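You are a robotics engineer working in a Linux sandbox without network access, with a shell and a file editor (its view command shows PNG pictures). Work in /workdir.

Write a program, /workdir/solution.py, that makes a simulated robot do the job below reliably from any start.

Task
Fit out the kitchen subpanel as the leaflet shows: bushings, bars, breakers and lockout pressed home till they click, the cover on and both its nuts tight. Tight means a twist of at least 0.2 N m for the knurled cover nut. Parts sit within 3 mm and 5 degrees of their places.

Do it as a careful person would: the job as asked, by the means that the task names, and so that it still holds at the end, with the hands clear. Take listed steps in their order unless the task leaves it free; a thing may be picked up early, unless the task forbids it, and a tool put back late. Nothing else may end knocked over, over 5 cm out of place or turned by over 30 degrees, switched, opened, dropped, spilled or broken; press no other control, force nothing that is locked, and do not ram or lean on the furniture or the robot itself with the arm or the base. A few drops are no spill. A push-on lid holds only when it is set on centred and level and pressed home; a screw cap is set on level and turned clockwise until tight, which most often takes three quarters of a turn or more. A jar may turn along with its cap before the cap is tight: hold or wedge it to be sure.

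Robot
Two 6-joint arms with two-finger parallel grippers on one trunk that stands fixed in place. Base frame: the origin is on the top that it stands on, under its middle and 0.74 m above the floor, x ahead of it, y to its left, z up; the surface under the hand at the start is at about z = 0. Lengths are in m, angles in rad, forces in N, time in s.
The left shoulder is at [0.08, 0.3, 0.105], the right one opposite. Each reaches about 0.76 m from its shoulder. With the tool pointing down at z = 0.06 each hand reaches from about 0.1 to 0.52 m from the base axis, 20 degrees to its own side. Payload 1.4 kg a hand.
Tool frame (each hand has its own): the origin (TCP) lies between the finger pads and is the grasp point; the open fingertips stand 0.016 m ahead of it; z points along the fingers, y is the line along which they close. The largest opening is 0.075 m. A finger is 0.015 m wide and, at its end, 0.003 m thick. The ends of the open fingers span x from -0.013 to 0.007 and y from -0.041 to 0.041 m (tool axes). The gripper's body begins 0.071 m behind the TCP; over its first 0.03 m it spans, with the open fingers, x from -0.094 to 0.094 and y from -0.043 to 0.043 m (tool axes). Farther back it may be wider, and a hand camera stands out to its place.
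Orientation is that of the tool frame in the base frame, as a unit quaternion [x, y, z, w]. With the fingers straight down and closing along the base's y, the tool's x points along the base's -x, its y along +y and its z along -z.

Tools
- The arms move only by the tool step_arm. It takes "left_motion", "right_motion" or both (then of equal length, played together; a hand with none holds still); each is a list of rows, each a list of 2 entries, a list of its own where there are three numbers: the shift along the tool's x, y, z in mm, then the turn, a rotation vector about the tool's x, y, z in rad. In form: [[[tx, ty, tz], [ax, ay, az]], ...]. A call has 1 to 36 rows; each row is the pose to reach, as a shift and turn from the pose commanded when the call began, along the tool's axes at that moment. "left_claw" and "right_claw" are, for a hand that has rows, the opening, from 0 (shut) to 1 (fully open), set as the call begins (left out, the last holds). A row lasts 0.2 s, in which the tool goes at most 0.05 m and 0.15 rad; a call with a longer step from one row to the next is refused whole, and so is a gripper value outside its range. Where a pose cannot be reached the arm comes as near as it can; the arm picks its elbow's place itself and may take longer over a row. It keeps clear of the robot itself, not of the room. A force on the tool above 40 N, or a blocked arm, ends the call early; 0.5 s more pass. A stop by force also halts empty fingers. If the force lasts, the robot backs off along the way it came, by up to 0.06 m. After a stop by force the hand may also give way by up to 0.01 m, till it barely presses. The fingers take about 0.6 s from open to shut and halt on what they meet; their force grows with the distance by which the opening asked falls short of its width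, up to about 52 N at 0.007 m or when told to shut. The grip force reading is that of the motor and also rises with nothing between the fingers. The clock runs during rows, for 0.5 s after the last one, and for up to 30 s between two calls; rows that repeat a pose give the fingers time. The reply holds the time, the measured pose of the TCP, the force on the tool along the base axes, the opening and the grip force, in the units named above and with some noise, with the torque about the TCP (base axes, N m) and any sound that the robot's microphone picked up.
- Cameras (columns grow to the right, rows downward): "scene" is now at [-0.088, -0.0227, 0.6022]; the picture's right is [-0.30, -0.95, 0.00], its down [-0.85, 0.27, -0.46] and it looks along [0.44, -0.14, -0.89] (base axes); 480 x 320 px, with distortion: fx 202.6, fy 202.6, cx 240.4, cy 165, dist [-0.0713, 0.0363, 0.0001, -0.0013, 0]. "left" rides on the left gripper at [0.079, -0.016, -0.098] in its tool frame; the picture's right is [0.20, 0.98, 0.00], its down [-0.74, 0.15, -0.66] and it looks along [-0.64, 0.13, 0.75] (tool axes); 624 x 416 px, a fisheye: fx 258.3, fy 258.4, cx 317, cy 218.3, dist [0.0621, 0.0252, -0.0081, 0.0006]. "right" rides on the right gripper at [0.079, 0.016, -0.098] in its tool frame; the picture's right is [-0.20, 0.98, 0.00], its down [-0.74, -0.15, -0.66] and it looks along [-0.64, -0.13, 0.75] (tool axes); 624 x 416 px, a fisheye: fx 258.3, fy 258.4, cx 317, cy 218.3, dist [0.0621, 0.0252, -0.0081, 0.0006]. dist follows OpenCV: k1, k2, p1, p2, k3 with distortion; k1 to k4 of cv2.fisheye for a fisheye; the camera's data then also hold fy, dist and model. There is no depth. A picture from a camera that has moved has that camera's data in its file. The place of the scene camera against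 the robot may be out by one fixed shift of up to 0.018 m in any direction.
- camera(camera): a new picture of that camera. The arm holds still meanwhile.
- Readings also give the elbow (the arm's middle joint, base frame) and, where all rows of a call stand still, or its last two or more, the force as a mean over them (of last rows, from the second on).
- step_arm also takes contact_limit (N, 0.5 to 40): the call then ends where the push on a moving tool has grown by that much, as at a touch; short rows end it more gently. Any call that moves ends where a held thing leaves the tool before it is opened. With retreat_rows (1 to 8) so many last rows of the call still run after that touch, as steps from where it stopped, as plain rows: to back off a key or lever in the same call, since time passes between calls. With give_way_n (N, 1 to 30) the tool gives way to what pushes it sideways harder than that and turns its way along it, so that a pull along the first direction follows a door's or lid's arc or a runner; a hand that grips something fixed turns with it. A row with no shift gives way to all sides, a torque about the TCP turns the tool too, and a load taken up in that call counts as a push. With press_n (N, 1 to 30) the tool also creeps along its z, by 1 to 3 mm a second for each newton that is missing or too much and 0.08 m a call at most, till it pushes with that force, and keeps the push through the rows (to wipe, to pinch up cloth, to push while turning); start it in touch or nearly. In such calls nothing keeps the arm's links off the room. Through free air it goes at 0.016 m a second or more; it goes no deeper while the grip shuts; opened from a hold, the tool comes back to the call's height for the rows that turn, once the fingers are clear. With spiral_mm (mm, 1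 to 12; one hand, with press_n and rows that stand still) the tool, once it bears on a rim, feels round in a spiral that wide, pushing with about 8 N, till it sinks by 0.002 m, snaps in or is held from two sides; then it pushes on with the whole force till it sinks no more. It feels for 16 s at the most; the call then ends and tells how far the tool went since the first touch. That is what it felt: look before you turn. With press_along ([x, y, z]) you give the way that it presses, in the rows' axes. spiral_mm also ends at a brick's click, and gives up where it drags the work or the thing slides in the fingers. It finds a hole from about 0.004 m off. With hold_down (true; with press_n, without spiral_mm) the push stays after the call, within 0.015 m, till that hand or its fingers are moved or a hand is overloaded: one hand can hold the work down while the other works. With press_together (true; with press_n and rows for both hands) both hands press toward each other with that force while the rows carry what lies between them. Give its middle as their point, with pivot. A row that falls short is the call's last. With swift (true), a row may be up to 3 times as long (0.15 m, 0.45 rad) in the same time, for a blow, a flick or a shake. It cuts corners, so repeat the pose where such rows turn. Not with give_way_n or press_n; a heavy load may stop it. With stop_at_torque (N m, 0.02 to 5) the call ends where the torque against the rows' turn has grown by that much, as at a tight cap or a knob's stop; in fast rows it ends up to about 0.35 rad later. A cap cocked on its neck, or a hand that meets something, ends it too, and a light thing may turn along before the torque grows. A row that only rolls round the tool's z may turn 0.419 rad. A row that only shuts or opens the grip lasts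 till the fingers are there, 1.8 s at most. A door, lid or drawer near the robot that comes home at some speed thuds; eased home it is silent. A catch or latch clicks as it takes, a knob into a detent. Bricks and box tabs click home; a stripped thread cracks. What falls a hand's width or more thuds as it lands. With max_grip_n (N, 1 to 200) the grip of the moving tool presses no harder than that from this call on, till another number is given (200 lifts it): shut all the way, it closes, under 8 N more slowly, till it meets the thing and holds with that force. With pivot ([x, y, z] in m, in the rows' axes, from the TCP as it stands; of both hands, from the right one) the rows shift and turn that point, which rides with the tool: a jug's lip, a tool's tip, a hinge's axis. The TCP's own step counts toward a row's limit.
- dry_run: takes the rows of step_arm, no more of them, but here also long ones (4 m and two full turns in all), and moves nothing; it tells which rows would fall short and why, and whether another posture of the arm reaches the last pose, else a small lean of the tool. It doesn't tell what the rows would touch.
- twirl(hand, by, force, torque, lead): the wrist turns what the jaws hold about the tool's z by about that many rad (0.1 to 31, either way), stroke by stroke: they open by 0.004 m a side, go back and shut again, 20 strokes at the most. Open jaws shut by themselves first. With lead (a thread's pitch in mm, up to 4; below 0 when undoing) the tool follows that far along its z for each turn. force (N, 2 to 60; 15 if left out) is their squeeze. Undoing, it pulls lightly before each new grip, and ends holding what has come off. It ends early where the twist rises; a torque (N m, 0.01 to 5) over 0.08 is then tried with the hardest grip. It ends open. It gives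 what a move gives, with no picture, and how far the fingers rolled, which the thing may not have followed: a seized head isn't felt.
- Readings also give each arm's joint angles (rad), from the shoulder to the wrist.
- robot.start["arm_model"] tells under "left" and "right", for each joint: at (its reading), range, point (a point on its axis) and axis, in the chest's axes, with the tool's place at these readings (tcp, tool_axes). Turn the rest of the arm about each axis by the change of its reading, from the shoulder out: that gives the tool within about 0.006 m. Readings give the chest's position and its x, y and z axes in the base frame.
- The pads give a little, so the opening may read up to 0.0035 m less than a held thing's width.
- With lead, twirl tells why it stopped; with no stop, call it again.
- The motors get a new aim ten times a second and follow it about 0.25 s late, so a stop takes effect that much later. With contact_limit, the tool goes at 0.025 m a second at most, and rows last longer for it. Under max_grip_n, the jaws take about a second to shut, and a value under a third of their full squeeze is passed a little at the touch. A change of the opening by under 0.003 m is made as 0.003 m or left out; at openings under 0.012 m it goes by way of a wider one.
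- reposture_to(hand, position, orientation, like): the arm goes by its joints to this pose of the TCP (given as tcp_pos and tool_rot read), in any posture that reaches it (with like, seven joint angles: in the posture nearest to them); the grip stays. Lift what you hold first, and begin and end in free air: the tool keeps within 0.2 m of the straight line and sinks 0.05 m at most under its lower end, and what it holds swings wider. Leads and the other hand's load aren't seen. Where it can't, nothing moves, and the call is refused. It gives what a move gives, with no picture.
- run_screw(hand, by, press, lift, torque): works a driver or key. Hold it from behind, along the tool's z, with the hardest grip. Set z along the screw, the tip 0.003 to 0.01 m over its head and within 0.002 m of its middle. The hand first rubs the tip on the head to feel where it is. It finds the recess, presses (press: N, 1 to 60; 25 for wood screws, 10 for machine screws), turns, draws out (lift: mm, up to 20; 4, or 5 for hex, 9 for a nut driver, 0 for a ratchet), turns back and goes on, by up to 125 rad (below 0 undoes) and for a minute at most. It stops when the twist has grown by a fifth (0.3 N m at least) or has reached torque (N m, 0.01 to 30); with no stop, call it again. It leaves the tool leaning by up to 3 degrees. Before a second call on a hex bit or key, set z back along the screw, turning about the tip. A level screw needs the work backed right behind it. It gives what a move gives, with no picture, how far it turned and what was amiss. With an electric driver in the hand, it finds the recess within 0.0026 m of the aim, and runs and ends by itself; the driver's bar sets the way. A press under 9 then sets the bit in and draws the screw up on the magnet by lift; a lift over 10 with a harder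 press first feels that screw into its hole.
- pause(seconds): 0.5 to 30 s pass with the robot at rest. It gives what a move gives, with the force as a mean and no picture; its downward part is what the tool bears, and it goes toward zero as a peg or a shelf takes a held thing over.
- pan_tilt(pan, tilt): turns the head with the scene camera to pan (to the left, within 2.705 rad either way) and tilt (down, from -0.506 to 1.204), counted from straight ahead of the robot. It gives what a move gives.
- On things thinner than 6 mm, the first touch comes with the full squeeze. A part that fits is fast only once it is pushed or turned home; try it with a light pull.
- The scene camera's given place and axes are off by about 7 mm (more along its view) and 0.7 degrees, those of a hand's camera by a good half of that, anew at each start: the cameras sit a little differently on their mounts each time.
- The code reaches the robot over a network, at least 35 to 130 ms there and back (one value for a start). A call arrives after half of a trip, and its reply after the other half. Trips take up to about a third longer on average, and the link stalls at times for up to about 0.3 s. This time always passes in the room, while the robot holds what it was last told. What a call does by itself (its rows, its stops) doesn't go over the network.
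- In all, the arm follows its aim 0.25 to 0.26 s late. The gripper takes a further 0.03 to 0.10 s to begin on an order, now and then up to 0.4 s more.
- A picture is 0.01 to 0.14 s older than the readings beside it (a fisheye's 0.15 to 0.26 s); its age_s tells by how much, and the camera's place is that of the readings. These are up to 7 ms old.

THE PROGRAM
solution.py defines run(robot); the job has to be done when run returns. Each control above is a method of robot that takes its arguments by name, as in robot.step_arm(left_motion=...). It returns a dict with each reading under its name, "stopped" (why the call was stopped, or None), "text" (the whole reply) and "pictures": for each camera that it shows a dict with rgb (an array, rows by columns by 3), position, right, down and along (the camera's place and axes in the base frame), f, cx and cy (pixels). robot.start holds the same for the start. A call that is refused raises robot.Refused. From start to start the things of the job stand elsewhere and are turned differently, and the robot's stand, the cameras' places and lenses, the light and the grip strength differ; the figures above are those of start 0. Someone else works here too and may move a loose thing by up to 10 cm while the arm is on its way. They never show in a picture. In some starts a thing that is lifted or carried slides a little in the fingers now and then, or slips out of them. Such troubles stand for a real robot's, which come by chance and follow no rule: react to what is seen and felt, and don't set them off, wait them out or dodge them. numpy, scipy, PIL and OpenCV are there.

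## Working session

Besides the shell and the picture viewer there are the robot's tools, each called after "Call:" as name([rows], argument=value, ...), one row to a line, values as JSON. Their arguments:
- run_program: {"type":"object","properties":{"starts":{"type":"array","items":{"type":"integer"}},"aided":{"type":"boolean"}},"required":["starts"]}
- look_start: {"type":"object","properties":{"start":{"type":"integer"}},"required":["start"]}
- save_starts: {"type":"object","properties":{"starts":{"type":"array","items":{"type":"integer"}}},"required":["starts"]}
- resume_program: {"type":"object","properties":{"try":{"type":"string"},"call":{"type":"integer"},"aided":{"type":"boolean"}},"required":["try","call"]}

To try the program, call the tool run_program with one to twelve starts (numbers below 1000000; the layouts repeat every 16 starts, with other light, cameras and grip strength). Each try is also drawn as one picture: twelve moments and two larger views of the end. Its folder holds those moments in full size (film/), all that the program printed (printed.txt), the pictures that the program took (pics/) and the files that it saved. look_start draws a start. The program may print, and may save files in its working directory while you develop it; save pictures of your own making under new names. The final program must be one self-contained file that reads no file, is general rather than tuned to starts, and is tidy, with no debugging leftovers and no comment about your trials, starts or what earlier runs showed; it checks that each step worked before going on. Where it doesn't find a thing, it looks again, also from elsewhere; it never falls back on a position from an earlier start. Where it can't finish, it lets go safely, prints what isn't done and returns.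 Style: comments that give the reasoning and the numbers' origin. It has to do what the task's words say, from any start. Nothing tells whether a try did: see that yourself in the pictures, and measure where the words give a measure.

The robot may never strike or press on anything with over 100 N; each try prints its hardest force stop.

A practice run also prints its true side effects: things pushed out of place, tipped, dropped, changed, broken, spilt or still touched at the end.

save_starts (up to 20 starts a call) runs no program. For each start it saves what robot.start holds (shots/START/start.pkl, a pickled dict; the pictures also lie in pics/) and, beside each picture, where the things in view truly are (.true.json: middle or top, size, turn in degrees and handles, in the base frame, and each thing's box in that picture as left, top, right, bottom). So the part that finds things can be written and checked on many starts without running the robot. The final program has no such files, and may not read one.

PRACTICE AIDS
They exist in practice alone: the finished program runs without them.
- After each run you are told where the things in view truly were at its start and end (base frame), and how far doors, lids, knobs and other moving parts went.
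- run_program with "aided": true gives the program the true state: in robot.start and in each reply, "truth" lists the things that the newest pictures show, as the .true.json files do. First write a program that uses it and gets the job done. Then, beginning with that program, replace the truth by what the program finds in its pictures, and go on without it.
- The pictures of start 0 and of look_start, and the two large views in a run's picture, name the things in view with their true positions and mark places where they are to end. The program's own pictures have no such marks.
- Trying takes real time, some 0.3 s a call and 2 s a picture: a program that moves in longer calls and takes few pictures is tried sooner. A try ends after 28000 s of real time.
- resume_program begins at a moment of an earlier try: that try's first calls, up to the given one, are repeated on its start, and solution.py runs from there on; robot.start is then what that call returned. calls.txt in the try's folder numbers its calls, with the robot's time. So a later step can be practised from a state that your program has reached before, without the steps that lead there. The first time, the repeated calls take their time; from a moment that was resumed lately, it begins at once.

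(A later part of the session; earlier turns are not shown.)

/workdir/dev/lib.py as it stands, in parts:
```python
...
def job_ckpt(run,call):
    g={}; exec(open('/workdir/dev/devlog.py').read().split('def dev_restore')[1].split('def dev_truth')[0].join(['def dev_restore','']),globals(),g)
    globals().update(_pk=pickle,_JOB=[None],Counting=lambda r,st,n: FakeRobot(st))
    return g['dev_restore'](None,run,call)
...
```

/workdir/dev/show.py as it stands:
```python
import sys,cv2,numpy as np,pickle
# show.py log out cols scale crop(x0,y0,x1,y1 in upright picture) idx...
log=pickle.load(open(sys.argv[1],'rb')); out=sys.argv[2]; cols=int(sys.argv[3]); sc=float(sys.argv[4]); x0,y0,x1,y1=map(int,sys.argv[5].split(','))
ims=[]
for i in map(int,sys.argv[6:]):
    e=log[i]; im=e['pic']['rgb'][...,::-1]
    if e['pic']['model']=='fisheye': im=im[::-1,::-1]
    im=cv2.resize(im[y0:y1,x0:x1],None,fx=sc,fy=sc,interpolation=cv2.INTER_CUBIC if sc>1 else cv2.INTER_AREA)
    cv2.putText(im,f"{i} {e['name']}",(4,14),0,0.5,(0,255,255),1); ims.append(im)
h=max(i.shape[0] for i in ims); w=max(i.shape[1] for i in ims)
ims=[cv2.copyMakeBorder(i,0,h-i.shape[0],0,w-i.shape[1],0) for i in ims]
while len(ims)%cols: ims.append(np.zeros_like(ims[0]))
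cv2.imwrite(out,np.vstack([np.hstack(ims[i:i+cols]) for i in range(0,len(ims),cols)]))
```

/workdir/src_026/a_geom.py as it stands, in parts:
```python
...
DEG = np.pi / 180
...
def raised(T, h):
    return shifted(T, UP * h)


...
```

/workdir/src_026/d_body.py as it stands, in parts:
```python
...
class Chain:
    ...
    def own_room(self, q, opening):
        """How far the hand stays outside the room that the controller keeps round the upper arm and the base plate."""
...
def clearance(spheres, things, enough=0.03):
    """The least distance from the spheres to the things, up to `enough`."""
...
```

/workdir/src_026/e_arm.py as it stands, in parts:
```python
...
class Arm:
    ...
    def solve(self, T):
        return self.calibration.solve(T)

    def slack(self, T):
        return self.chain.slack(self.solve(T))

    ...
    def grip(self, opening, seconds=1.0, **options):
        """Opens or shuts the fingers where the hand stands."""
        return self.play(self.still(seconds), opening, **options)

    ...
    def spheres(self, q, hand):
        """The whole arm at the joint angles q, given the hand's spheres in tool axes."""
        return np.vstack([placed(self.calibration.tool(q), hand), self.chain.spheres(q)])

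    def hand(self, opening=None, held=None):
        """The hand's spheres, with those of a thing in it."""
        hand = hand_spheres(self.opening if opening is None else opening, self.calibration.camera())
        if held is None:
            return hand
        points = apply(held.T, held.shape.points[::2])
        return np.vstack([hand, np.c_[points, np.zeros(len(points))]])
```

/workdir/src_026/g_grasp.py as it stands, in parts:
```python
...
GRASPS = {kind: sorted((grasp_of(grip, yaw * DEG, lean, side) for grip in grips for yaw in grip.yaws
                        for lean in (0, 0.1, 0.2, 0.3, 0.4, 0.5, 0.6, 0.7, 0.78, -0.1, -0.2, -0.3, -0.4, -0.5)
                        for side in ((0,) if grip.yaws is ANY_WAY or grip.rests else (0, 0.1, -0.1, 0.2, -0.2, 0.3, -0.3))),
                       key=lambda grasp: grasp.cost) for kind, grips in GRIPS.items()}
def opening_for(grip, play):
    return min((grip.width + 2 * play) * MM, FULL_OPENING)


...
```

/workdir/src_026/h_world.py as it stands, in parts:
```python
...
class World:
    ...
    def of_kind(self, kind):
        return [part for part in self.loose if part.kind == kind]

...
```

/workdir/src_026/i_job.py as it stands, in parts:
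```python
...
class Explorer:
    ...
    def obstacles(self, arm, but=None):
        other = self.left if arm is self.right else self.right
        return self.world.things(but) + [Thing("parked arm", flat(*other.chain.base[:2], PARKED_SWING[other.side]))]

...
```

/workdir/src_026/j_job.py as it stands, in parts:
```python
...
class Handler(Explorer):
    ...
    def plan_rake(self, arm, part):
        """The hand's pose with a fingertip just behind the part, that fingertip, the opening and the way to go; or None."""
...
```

```bash
cd /workdir && N=5 python dev/sum.py 026_start206 026_start207 026_start208 026_start210 2>&1 | grep -v "set down at" | cut -c1-220; grep -n "" runs/026_start209/dev.txt | sed -n '/===== 3/,$p' | head -22 | cut -c1-250; echo; grep -n "" runs/026_start211/dev.txt | sed -n '/===== 3/,$p' | head -14 | cut -c1-250; cat dev/mv.py; python dev/mv.py 026_start209 100 114 | cut -c1-220
```

```text
## 026_start206
<0 bushing> [160s p26 m41] SLID 1.4 [-0.4 1.8 1.5]
   [164s p27 m45] SLID 1.4 [-0.5 1.9 1.9]
<4 neutral> [379s p51 m158] SLID 1.8 [-0.6 0.7 0.9]
   [451s p59 m188] TROUBLE the ground isn't where it was
   [507s p73 m203] TROUBLE no ground is to be seen
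   [1228s p140 m555] note left stopped in row 1 (left hand): the held thing left the tool ['heard: thud', 'stopped in row 1 (left hand): the he
   [1228s p140 m555] TROUBLE the nut has slipped out
<16 lockout> [1502s p155 m671] FINISHED 17
## 026_start207
<4 neutral> [348s p46 m131] SLID 4.5 [ 0. -1.6 4.3]
   [356s p48 m137] SLID 5.7 [-0.1 -1.7 5.3]
   [356s p48 m137] lowered (-0.1, 2.5) [-0.1 3. 0.1 -0.4 0.4 0.4] [-3.5 -0.6 1.2]
<15 nut> [1111s p113 m518] aside [ 0.113 0.107 -0.002] [0.113 0.106 0. ]
   [1161s p116 m529] raked [-2.4 48.2 -0.8] [ 3.1 -5.7 6.5]
<16 lockout> [1438s p134 m638] FINISHED 17
## 026_start208
<12 blue> [758s p88 m397] note right stopped in row 3: the force on the tool passed its limit at 40 N ['stopped in row 3: the force on the tool passed
   [773s p89 m408] on top [-1.2 -0.4 0.5] [-4.6 -1.2 -0.2]
   [928s p106 m491] lowered (1.6, 1.5) [-0.1 -1.6 4.6 -0.4 -0. -0.2] [-4. -3.3 -3.1]
<16 lockout> [1366s p125 m657] FINISHED 17
## 026_start210
<4 neutral> [375s p53 m163] SLID 3.6 [-0.3 -0.3 4. ]
   [386s p55 m172] SLID 4.4 [ 0.2 -1.3 5. ]
   [386s p55 m172] lowered (-0.0, 2.5) [ 0.8 2.7 2.9 0.1 -0.5 -0. ] [-2. -1.7 0.2]
<5 ground> [437s p62 m202] SLID 3.5 [-0.1 0.1 4. ]
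   [446s p64 m209] TROUBLE the ground isn't seen in the fingers
   [448s p65 m210] note right None ['heard: pop']
   [449s p66 m211] SLID 4.2 [-0.7 -0.3 2.6]
   [457s p67 m218] TROUBLE the ground isn't seen in the fingers
<16 lockout> [1378s p137 m673] FINISHED 17
111:[250s p36 m100] ===== 3 bushing cpu 51
112:[250s p36 m100]   ckpt 136 
113:[259s p37 m101]   pick right bushing 77 [ 1.1  1.8 -1.6  0.   0.   0. ] z -2.3 cost 0.99 lean 0.2 0.0 play 8.0 0
114:[261s p38 m102]   pick right bushing 22 [0.7 0.3 0.6 0.  0.  0. ] z -1.7 cost 0.99 lean 0.2 0.0 play 8.0 0
115:[266s p38 m106]   note right None ["right hand out of reach, approached as far as the arm can: row 4 (row 4: the arm would meet the robot's body; short by 0.0 m and 0.0 rad)"]
116:[266s p38 m107]   note right stopped in row 2 (right hand): the force on the tool changed by as much as was asked (hand on the robot's body); the commanded pose now lies on the row's line, as far along as the tool got ["stopped in row 2 (right ha
117:[266s p38 m107]   bench 10.1 [-0.8  2.2 -1.2]
118:[270s p38 m109]   note right None ["right hand out of reach, approached as far as the arm can: row 6 (row 6: the arm would meet the robot's body; short by 0.004 m and 0.0 rad)"]
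119:[272s p38 m110] TROUBLE the right arm was stopped: out of reach
120:[272s p38 m110]   ckpt 148 trouble
121:[275s p39 m112]   note right None ["right hand out of reach, approached as far as the arm can: row 5 (row 5: the arm would meet the robot's body; short by 0.013 m and 0.0 rad)"]
122:[276s p39 m113] TROUBLE the right arm was stopped: out of reach
123:[276s p39 m113]   ckpt 152 trouble
124:[280s p40 m115]   note right None ["right hand out of reach, approached as far as the arm can: row 5 (row 5: the arm would meet the robot's body; short by 0.006 m and 0.0 rad)"]
125:[282s p40 m116] TROUBLE the right arm was stopped: out of reach
126:[282s p40 m116]   ckpt 156 trouble
127:[284s p41 m118]   note right None ["right hand out of reach, approached as far as the arm can: row 3 (row 3: the arm would meet the robot's body; short by 0.011 m and 0.0 rad)"]
128:[286s p41 m119] TROUBLE the right arm was stopped: out of reach
129:[286s p41 m119]   ckpt 160 trouble
130:[288s p42 m121]   note right None ["right hand out of reach, approached as far as the arm can: row 2 (row 2: the arm would meet the robot's body; short by 0.011 m and 0.0 rad)"]
131:[290s p42 m122] TROUBLE the right arm was stopped: out of reach
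132:[290s p42 m122]   ckpt 164 trouble

106:[247s p34 m98] ===== 3 bushing cpu 47
107:[247s p34 m98]   ckpt 132 
108:[256s p35 m99]   pick right bushing 78 [-1.8  0.5 -0.   0.   0.   0. ] z -1.6 cost 0.52 lean 0.1 0.0 play 8.0 0
109:[258s p36 m100]     see bushing -0.43 0.02 73 0.16 [ 2.1  0.8 -0.1 -0.   0.   0. ]
110:[258s p36 m100]     see blue -0.26 0.9 35 0.24 [ 1.  -1.7  0.2 -0.1  0.   0.3]
111:[258s p36 m100]     new bushing [ 0.153 -0.317 -0.001] 0 up [-0. -0.  1.] -0.9
112:[258s p36 m100] TROUBLE the bushing isn't where it was
113:[258s p36 m100]   ckpt 136 trouble
114:[262s p38 m102]   rake right [ 0.152 -0.317 -0.001] [-0.72  1.48 -2.19  0.01  0.51  0.99] [ 0.004 -0.002  0.018] 0.0 [ 0.005 -0.06  -0.   ]
115:[277s p38 m103]   note right None ["right hand out of reach, approached as far as the arm can: row 9 (row 9: the arm would meet the robot's body; short by 0.006 m and 0.105 rad)"]
116:[280s p38 m104] TROUBLE the right arm was stopped: out of reach
117:[280s p38 m104]   ckpt 142 trouble
118:[283s p40 m106]     see yellow -0.42 0.99 31 0.34 [-2.6 -0.  -0.6  0.1 -0.2  1.7]
119:[283s p40 m106]   rake right [ 0.152 -0.317 -0.002] [-0.71  1.48 -2.19  0.01  0.51  0.99] [ 0.004 -0.002  0.018] 0.0 [ 0.005 -0.06  -0.   ]
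from lib import *
log,mov,st=load(sys.argv[1])
for i in range(int(sys.argv[2]),int(sys.argv[3])):
    m=mov[i]; s=m['side']; r=m['rep']
    print(i+1,m['tag'],s,f"{r['time']:.0f}",(m['T'][:3,3]*1000).round(1),'q',m['q'].round(2),'lag',((m['aim'][:3,3]-r[s+'_tcp_pos'])*1000).round(1),'F',r[s+'_force'],'w',round(r[s+'_width']*1000,1),{k.replace(s+'_',''):(round(v,2) if isinstance(v,float) else v) for k,v in m['args'].items() if k!='press_along'},(r['stopped'] or '')[30:70])
101 pick right 259 [ 140.7 -355.   106.6] q [-0.93  1.96 -2.02 -0.14  0.1  -0.39] lag [-1.6  1.5  1.7] F [2.2, -1.7, 1.3] w 45.5 {'motion': 10, 'claw': 0.6} 
102 pick right 261 [ 140.3 -353.    51.2] q [-0.92  1.92 -2.22  0.1   0.1  -0.39] lag [-0.   1.3  0. ] F [-0.2, -0.6, 1.1] w 45.5 {'motion': 6} 
103 pick right 262 [ 141.  -352.5   43.8] q [-0.91  1.91 -2.25  0.14  0.1  -0.39] lag [ 0.   1.1 -0.9] F [-0.8, 0.1, 0.8] w 45.5 {'motion': 2, 'claw': 0.6} 
104 pick right 263 [ 141.  -351.7   42.9] q [-0.92  1.89 -2.24  0.14  0.11 -0.39] lag [-0.2  1.2 -0.9] F [0.6, 1.3, 1.4] w 45.5 {'motion': 1} 
105 pick right 264 [ 143.6 -351.2   28. ] q [-0.92  1.86 -2.29  0.21  0.13 -0.39] lag [-2.9  0.9 -2.3] F [0.2, -0.9, 3.8] w 45.4 {'motion': 4} 
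106 pick right 266 [ 143.6 -350.7   26.8] q [-0.92  1.86 -2.29  0.22  0.13 -0.39] lag [-3.   0.5 -1.1] F [1.3, -0.6, 3.9] w 45.2 {'motion': 11, 'press_n': 4} 
107 pick right 266 [ 144.8 -351.2   27. ] q [-0.92  1.85 -2.29  0.22  0.13 -0.39] lag [-1.1  0.5 -3.2] F [-0.8, 2.2, -1.2] w 45.4 {'motion': 4, 'contact_limit': 1}  the force on the tool changed by as muc
108 pick right 268 [ 144.8 -351.6   27.1] q [-0.92  1.85 -2.29  0.22  0.13 -0.39] lag [ 0.   0.4 -0.1] F [-0.5, 1.3, -0.4] w 45.4 {'motion': 5, 'claw': 0.6} 
109 pick right 270 [ 144.8 -351.9  101. ] q [-0.92  1.94 -2.04 -0.12  0.13 -0.4 ] lag [ 0.   0.2 11.1] F [-0.7, -0.2, -2.3] w 45.5 {'motion': 8} 
110 pick right 272 [ 143.7 -351.6   29.8] q [-0.92  1.86 -2.28  0.2   0.13 -0.39] lag [ 1.1 -0.  -2.7] F [-0.2, -0.7, 1.7] w 45.4 {'motion': 6} 
111 recover right 273 [ 144.9 -351.9   29.7] q [-0.92  1.86 -2.28  0.21  0.13 -0.4 ] lag [-0.1  0.3 -2.6] F [2.0, -2.2, 2.2] w 49.1 {'motion': 5, 'claw': 0.66} 
112 recover right 275 [ 143.9 -351.3   82.5] q [-0.92  1.94 -2.11 -0.04  0.13 -0.4 ] lag [ 1.1 -0.8 29.6] F [0.9, 0.9, -1.7] w 49.4 {'motion': 8} 
113 recover right 276 [ 144.1 -352.6   33. ] q [-0.93  1.86 -2.27  0.19  0.13 -0.39] lag [ 0.7  0.7 -3.3] F [0.4, -0.7, 2.1] w 49.4 {'motion': 5} 
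114 recover right 278 [ 145.7 -352.    32.1] q [-0.93  1.85 -2.27  0.2   0.14 -0.39] lag [-0.9  0.1 -2.5] F [2.5, -1.0, 3.0] w 53.2 {'motion': 5, 'claw': 0.71} 
```

```bash
cd /workdir && python dev/show.py runs/026_start209/log.pkl tmp/a.png 3 0.8 0,0,624,416 33 34 35 36 37 38 && python dev/show.py runs/026_start211/log.pkl tmp/b.png 3 0.8 0,0,624,416 34 35 36 37 38 39 && python -c "
import cv2,numpy as np
cv2.imwrite('tmp/a.png',np.vstack([cv2.imread('tmp/a.png'),cv2.imread('tmp/b.png')]))"; ls dev/*.py | xargs grep -l "HULL\|own_room" ; ls tmp | tr '\n' ' '
```

```text
dev/e10.py
dev/t36.py
dev/t38.py
dev/t55.py
a.png b.png ba.pkl ba2.pkl bars.pkl c.png col.pkl e6r.py fp34.txt fp47.txt geo.pkl layouts.pkl layouts2.pkl o1.txt o2.txt own1.pkl own2.pkl sc0.png sc1.png sc2.png sc3.png set.pkl set2.pkl set3.pkl t.py t7.out t9a.out t9b.out tracks.pkl 
```

View /workdir/tmp/a.png

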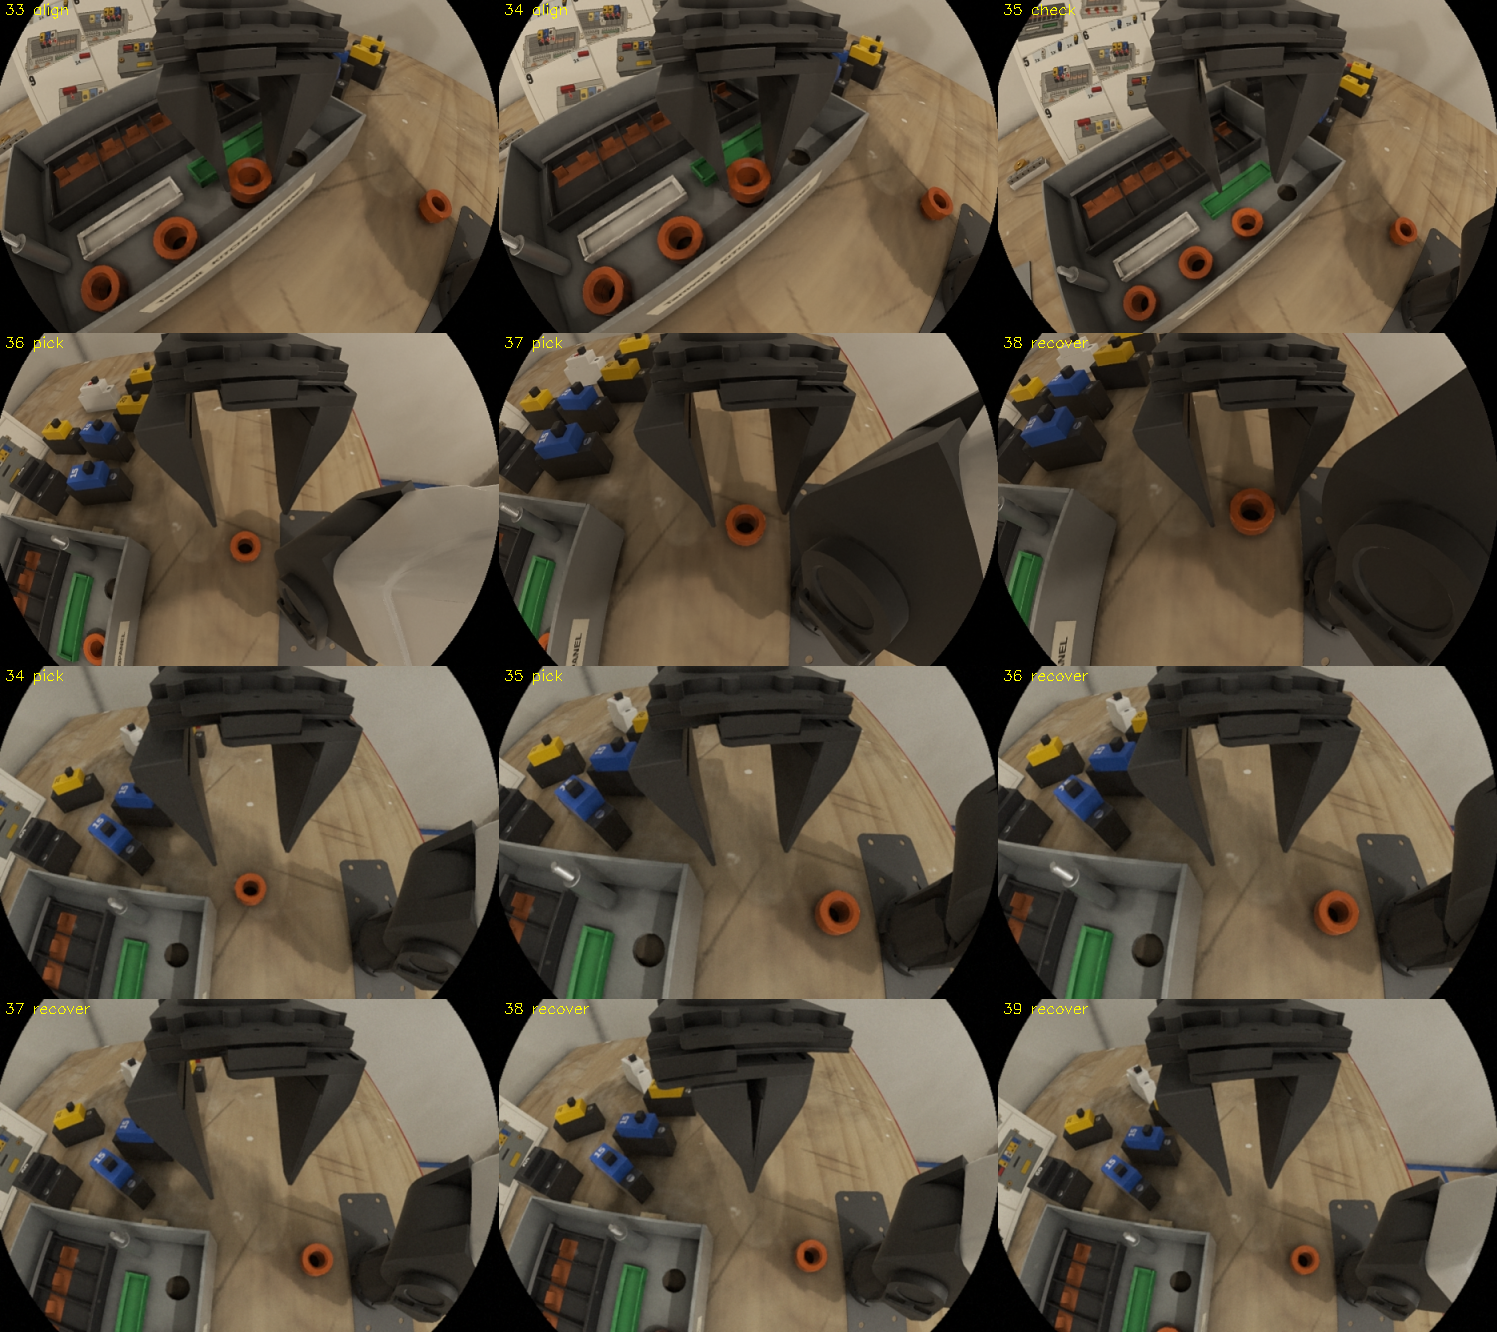

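```bash
cd /workdir/dev && cat e10.py | head -50; cat t38.py | head -40; cat > t73.py <<'EOF'
from lib import *
for run,call in (('026_start209',136),('026_start211',142)):
    job=job_ckpt(run,call); w=job.world; part=w.of_kind('bushing')[0]; print(run,'box',w.box.T[:3,3],'part',part.T[:3,3],job.right.calibration.values[:10]/DEG,job.right.calibration.values[10:13],job.left.calibration.values[10:13])
    print(job.right.chain.low,job.right.chain.high,job.right.chain.base,job.right.chain.shoulder,job.right.chain.links,job.right.chain.wrist)
    for arm in job.arms:
        rows=[]
        for g in GRASPS['bushing']:
            T=part.T@g.reach; q=arm.solve(T); op=opening_for(g.grip,g.grip.play)
            if arm.chain.slack(q)<0.03: continue
            sp=arm.spheres(q,arm.hand(op)); own=[arm.chain.own_room(arm.solve(raised(T,h)),op) for h in (0,0.04,0.075)]
            rows.append((min(own),clearance(sp,job.obstacles(arm,part)),g.cost,q))
        print(arm.side,len(rows))
        for r in sorted(rows,key=lambda r:-min(r[0],r[1]))[:5]: print('  own %.1f clear %.1f cost %.2f'%(r[0]*1000,r[1]*1000,r[2]),r[3].round(2))
        p=job.plan_rake(arm,part); print('  rake',p and (arm.solve(p[0]).round(2),p[2],p[3]))
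EOF
python t73.py
```

```text
import traceback
def run(robot):
    job=Job(Counting(robot)); _JOB[0]=job; job.dev_things=lambda: []
    arm=job.right; ch=arm.chain; rng=np.random.default_rng(1); out=[]
    try:
        arm.follow([tucked(arm,np.r_[-0.5,np.zeros(5)])+(0,-0.3,0.3,0,0,0)])
        for opening in (0.045,0.035,0.0,0.075):
            arm.grip(opening); hand=arm.hand(opening); n=0
            while n<(300 if opening==0.045 else 130):
                sw=rng.uniform(-1.0,-0.2); o=np.array([np.cos(sw),np.sin(sw)]); z=rng.uniform(0.015,0.05) if rng.random()<0.65 else rng.uniform(0.05,0.16)
                R=hand_down(sw+rng.uniform(-2,2),rng.uniform(-0.7,0.6)*o+rng.uniform(-0.5,0.5)*o[::-1]*(-1,1))
                at=lambda r: pose(np.r_[ch.base[:2]+r*o,z],R)
                for r in np.arange(0.3,0.03,-0.005):
                    if ch.own_room(ch.solve(at(r)),hand)<0.015: break
                Ts=[at(x) for x in r-np.arange(34)*0.002 if x>0.02]; Ts=[T for k,T in enumerate(Ts) if all(ch.slack(ch.solve(S))>0.02 for S in Ts[:k+1])]
                if len(Ts)<15 or r>0.295 or ch.slack(ch.solve(at(r+0.03)))<0.02: continue
                Ts=[at(r+0.03)]+Ts
                try: text=robot.dry_run(right_motion=[[list(t[:3]/MM),list(t[3:])] for t in (twist_to(arm.aim,T) for T in Ts)])['text']
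                except robot.Refused as e: text='REFUSED '+str(e)
                out.append((opening,Ts,text)); n+=1
    except Exception: dev_print(traceback.format_exc())
    _pk.dump(out,open('dry.pkl','wb')); dev_save(job.robot.start)
from lib import *
def why(job,arm,part,grasps,n=8):
    O=job.obstacles(arm,part); rows=[]
    for g in grasps:
        T=part.T@g.reach; q=arm.solve(T); op=opening_for(g.grip,g.grip.play); hand=arm.hand(op); sp=arm.spheres(q,hand)
        sl=min(arm.chain.slack(q),arm.slack(raised(T,0.006)))
        if sl<-0.05: continue
        c=min((clearance(sp,[t]),t.kind) for t in O); own=[arm.chain.own_room(arm.solve(raised(T,h)),hand)*1000 for h in (0,0.04,0.08)]
        sc=min((sl-0.06)*200,c[0]*1000,own[0],lowest(sp[sp[:,3]>0])*1000)
        rows.append((sc,f"  {arm.side} face {facing(T)/DEG:.0f} lean {np.arcsin(-g.hold[2,0]):.2f} slack {sl:.2f} clear {c[0]*1000:.0f} {c[1]} own {np.round(own)} low {lowest(sp[sp[:,3]>0])*1000:.0f} q {q.round(2)}"))
    for r in sorted(rows,reverse=True)[:n]: print(r[1])
if __name__=='__main__':
  for s,kind,xy in ((1,'bushing',(0.132,-0.349)),(14,'bushing',(0.151,-0.306)),(10,"bushing",(0.175,-0.31)),(7,"bushing",(0.187,-0.324)),(2,'bushing',(0.197,-0.277)),(4,'bushing',(0.264,-0.354)),(15,'nut',(0.443,-0.093))):
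    job=job_for(s); w=job.world; w.loose=[p for p in truth(s) if p.kind!='bushing' or norm(p.T[:2,3]-xy)<0.01]
    if kind=='nut':
        w.loose=w.of_kind('nut')
        for stp in STEPS[:14]: w.add_to_box(stp)
    part=min(w.loose,key=lambda p:norm(p.T[:2,3]-xy)); print(s,kind,xy,'in box axes',apply(inv(w.box.T),part.T[:3,3]))
    for arm in job.arms: why(job,arm,part,GRASPS[kind],3)
026_start209 box [ 0.339 -0.2    0.   ] part [ 0.139 -0.352 -0.001] [ 0.884  0.336  0.153  1.374 -1.899 -0.382 -0.47   0.855 -0.018 -0.658] [ 0.003 -0.001  0.   ] [-0.011 -0.004 -0.   ]
[-2.583 -0.489 -2.814 -0.205 -1.536 -2.06 ] [3.02  3.107 0.205 2.867 1.536 2.059] [ 0.06 -0.3   0.  ] [0.02  0.105] [0.264 0.252 0.074] [-0.044 -0.    -0.166]
right 648
  own 8.2 clear 26.4 cost 1.20 [-0.87  1.48 -2.1   0.1   0.12 -0.16]
  own 7.7 clear 27.8 cost 1.20 [-1.03  1.52 -2.14  0.11  0.18 -0.26]
  own 7.5 clear 25.5 cost 1.10 [-1.01  1.62 -2.17  0.14  0.16 -0.29]
  own 6.5 clear 23.6 cost 0.80 [-0.87  1.5  -2.12  0.1   0.13 -0.16]
  own 5.5 clear 18.9 cost 1.00 [-0.98  1.74 -2.22  0.17  0.13 -0.32]
  rake (array([-1.14,  1.49, -2.19,  0.04,  0.56,  0.98]), 0.0, array([-0.019, -0.057, -0.   ]))
left 4
  own 166.5 clear -42.3 cost 0.78 [-1.41  0.44 -0.38  0.65 -0.12 -0.11]
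  own 165.3 clear -44.0 cost 1.08 [-1.41  0.44 -0.37  0.65 -0.12 -0.11]
  own 159.5 clear -55.2 cost 0.78 [-1.45  0.44 -0.38  0.66  0.09  0.11]
  own 158.3 clear -55.2 cost 1.08 [-1.45  0.44 -0.37  0.65  0.09  0.11]
  rake None
026_start211 box [ 0.346 -0.192  0.   ] part [ 0.152 -0.317 -0.001] [ 0.731  0.442  0.112  3.246  1.646 -1.76  -0.265  0.736 -0.913 -0.307] [ 0.004 -0.001  0.001] [ 0.028  0.004 -0.   ]
[-2.583 -0.489 -2.814 -0.206 -1.536 -2.059] [3.019 3.107 0.206 2.866 1.536 2.06 ] [ 0.06 -0.3   0.  ] [0.02  0.105] [0.264 0.252 0.074] [-0.044 -0.    -0.166]
right 632
  own -1.7 clear 14.3 cost 1.10 [-0.53  1.61 -2.17  0.1   0.07 -0.22]
  own -1.8 clear 8.0 cost 1.20 [-0.55  1.5  -2.13  0.07  0.09 -0.19]
  own -3.7 clear 14.0 cost 1.00 [-0.51  1.73 -2.22  0.13  0.06 -0.25]
  own -3.7 clear 8.6 cost 0.90 [-0.48  1.84 -2.26  0.16  0.03 -0.28]
  own -4.6 clear 5.1 cost 0.80 [-0.45  1.96 -2.3   0.18  0.01 -0.32]
  rake (array([-0.72,  1.48, -2.19,  0.01,  0.51,  0.99]), 0.0, array([ 0.005, -0.06 , -0.   ]))
left 23
  own 210.0 clear -31.9 cost 0.78 [-1.41  0.46 -0.39  0.68 -0.46 -0.55]
  own 208.9 clear -31.9 cost 1.08 [-1.41  0.46 -0.38  0.67 -0.46 -0.55]
  own 230.1 clear -41.5 cost 0.78 [-1.44  0.6  -0.66  0.92 -0.27 -0.3 ]
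  own 227.7 clear -43.5 cost 1.08 [-1.44  0.6  -0.66  0.91 -0.27 -0.3 ]
  own 216.9 clear -43.5 cost 1.48 [-1.45  0.58 -0.62  0.89 -0.26 -0.3 ]
  rake None
```

```bash
cd /workdir && wc -l src/*.py && cat src/g_grasp.py
```

```text
   162 src/a_geom.py
   199 src/b_shapes.py
   209 src/c_vision.py
   316 src/c_vision2.py
   208 src/d_body.py
   208 src/e_arm.py
   122 src/f_route.py
   126 src/g_grasp.py
    86 src/g_tipped.py
   105 src/h_world.py
   137 src/i_job.py
   617 src/j_job.py
  2495 total


# ----------------------------------------------------------------------------
# The job, and how each part can be held.
# ----------------------------------------------------------------------------

# A part's place in the box, and the heights above it at which the hand stops to look and correct:
# the last is 4 to 5 mm over the first thing that the part can touch.
Step = namedtuple("Step", "kind seat stops")


def step(kind, x, y, z, *stops):
    return Step(kind, flat(x * MM, y * MM, 0, z * MM), [stop * MM for stop in stops])


# The leaflet's pictures 2 to 9, in their order.  Breakers go from left to right, screws to the front.
STEPS = [step("bushing", x, y, FLOOR - 10.5, 16) for x, y in HOLES]
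STEPS += [step(kind, x, y, 17, 14) for kind, (x, y) in HOLDERS.items()]
STEPS += [step("main", RAIL_X, 3 * PITCH, RAIL_FLOOR, 50, 16)]
STEPS += [step(kind, RAIL_X, (1.5 - k) * PITCH, RAIL_FLOOR, 62, 16)
          for k, kind in enumerate(("yellow", "blue", "white", "yellow", "yellow", "blue"))]
STEPS += [step("cover", 0, 0, RIM, 34, 18)]
STEPS += [step("nut", x, y, RIM + 3, 16) for x, y in STUDS]
STEPS += [step("lockout", RAIL_X - 10, 3 * PITCH, RAIL_FLOOR + 56, 17)]

# Where along the part's x the pads bear and between which heights (mm), its width there, the ways
# the hand may face (degrees against the part), a cost that ranks the grips, how far each open finger
# stands off (mm), and whether the fingertips first come to rest on the part at the lower height.
Grip = namedtuple("Grip", "x low top width yaws cost play rests", defaults=(0.0, 8.0, False))
ACROSS_Y, ACROSS_X, ANY_WAY = (0, 180), (90, -90), range(-180, 180, 15)
# Seated breakers are 3 mm apart, too little for a finger, so they go in by the handle.  The tips then
# rest on the top, which carries the push.
NARROW_BREAKER = [Grip(-9, 56, 67, 11.4, ACROSS_Y, 0, 3.5, True), Grip(0, 44, 56, 46, ACROSS_X, 0.6), Grip(0, 44, 56, 24.8, ACROSS_Y, 0.6)]
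BAR = [Grip(0, 14.3, 21.6, 10.4, ACROSS_X)]
# In a tight spot a round part is taken higher up with less play, and right by a wall with the pads' front half.
GRIPS = dict(bushing=[Grip(0, 13.5, 21.3, 29, ANY_WAY)] + [Grip(x, 15.5, 21.3, 29, ANY_WAY, 0.3 + x / 10, 4.0) for x in (0, 4)],
             nut=[Grip(0, 4, 13.7, 25, ANY_WAY)] + [Grip(x, 5, 13.7, 25, ANY_WAY, 0.3 + x / 10, 4.0) for x in (0, 4.5)],
             neutral=BAR, ground=BAR, yellow=NARROW_BREAKER, blue=NARROW_BREAKER, white=NARROW_BREAKER,
             main=[Grip(0, 44, 56, 52.6, ACROSS_Y), Grip(-9, 56, 67, 39, ACROSS_Y, 0.2, 3.5, True), Grip(0, 44, 56, 46, ACROSS_X, 0.3)],
             cover=[Grip(-13.1, 10, 30, 13.2, ACROSS_X)],
             lockout=[Grip(0, 8, 20, 16, ACROSS_X), Grip(0, 8, 20, 46.8, ACROSS_Y, 0.2)])
# To press a part home from above, the fingertips stand on its top in the same way.
PRESSES = dict(bushing=Grip(0, 21.3, 23, 19, ANY_WAY), main=Grip(4, 56, 58, 30, (0,)), lockout=Grip(0, 20, 22, 22, ACROSS_Y),
               **dict.fromkeys(("neutral", "ground"), Grip(0, 21.6, 23.6, 30, ACROSS_Y)),
               **dict.fromkeys(("yellow", "blue", "white"), Grip(0, 56, 58, 17, ACROSS_Y)))
LOW_PARTS = ("bushing", "nut", "lockout") + BARS
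PAD = FELT_SKIN[0][FELT_SKIN[0][:, 1] == 0]
RELEASE = 3.0  # mm from each finger to the part after letting go

# hold: the tool in the part's axes once it is gripped; reach: the same while the part still stands.
Grasp = namedtuple("Grasp", "grip hold reach cost")


def grasp_of(grip, yaw, lean, side):
    """Leaning about the line of closing lasts till the part is set down.  Leaning sideways
    lasts only till the pads shut and turn the part square to them."""
    R = hand_down(0, (lean, 0))
    pad = PAD @ R.T
    pad[:, 2] += grip.low * MM - pad[:, 2].min()
    bearing = pad[pad[:, 2] <= grip.top * MM].mean(0)
    tool = pose((-bearing[0], 0, grip.low * MM - (PAD @ R.T)[:, 2].min()), R)
    middle = pose(UP * bearing[2])
    tipped = raised(middle @ pose(R=rot((side, 0, 0))) @ inv(middle), 0.4 * abs(side) * grip.width * MM)
    along = pose((grip.x * MM, 0, 0))
    facing = flat(0, 0, yaw) @ along if grip.yaws is ANY_WAY else along @ flat(0, 0, yaw)
    return Grasp(grip, facing @ tool, facing @ tipped @ tool, grip.cost + abs(lean) + 3 * abs(side))


GRASPS = {kind: sorted((grasp_of(grip, yaw * DEG, lean, side) for grip in grips for yaw in grip.yaws
                        for lean in (0, 0.1, 0.2, 0.3, 0.4, 0.5, 0.6, 0.7, 0.78, -0.1, -0.2, -0.3, -0.4, -0.5)
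                        for side in ((0,) if grip.yaws is ANY_WAY or grip.rests else (0, 0.1, -0.1, 0.2, -0.2, 0.3, -0.3))),
                       key=lambda grasp: grasp.cost) for kind, grips in GRIPS.items()}


def opening_for(grip, play):
    return min((grip.width + 2 * play) * MM, FULL_OPENING)


def blocked(arm, T, point, things):
    """Whether something stands between a point and the camera of a hand at T."""
    sight = np.linspace(point, apply(T, arm.calibration.camera()[:3, 3]), 24)[3:]
    return clearance(np.c_[sight, np.full(len(sight), 4 * MM)], things, MM) < 0


def awkwardness(arm, T, opening, things, spare=0.0, margin=1.0):
    """A cost for having the hand at T and `spare` above it; infinite if it doesn't reach or fit.
    A plan keeps the full margins, so that there is a part of them left when it is carried out."""
    q = arm.solve(T)
    if min(arm.chain.slack(q), arm.slack(raised(T, spare))) < SLACK * max(margin, 0.55):
        return np.inf
    spheres = arm.spheres(q, arm.hand(opening))
    gap = min(clearance(spheres, things, 8 * MM), lowest(spheres[spheres[:, 3] > 0]))
    if 0 < gap < 8 * MM:  # the cover juts out, so there may be less room on the way down
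        gap = min(clearance(spheres + (0, 0, h, 0), things, gap) for h in (0.015, 0.03))
    if q[1] > 1.3:  # the arm itself is in the way only with a steep upper arm; that room is less sure, and harmless to meet
        own = min(arm.chain.own_room(arm.solve(raised(T, h)), max(opening, WIDE)) for h in (0, 0.04, 0.075))
        gap = min(gap, 2.2 * MM + 0.35 * own)
    if gap < 1.5 * MM * margin:
        return np.inf
    stretched = max(0, q[2] + 0.65) * (q[3] < 0.05)  # a wrist bent far down on a straighter elbow lags by degrees
    return 0.5 * (1 - gap / (8 * MM)) + 0.1 * abs(q[5]) + stretched + 0.4 * blocked(arm, T, apply(T, TIPS), things)


def best_place(arm, kind, hold, grip, places, things, spare, margin=1.0):
    """The handiest of the places for a part held that way: a cost and the place."""
    return min(((awkwardness(arm, T @ hold, opening_for(grip, RELEASE), things, spare, margin), T) for T in places),
               key=lambda option: option[0])


def ferrying(grasp):
    """Setting a part down and taking it again is as bad as a grasp that leans by this much."""
    return 0.8


def best_grasp(arm, part, others, then, under=np.inf):
    """The cheapest grasp of a part, or None.  `then` tells the cost of what is to follow it."""
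    best = None
    for grasp in pinches(arm, part.kind, tuple(part.T[2, :3].round(2))) if tilt_of(part.T) > 0.35 else GRASPS[part.kind]:
        if grasp.cost > under:
            break
        T = part.T @ grasp.reach
        cost = grasp.cost + awkwardness(arm, T, opening_for(grasp.grip, grasp.grip.play), others, 6 * MM)
        cost += sum(max(0, 0.8 - norm(twist_to(T, tried)[3:]) * 1.3) for tried in part.shunned)
        if cost < under and (cost := cost + then(grasp) + blocked(arm, raised(T, 20 * MM), part.middle, others)) < under:
            best, under = grasp._replace(cost=cost), cost
    return best
```

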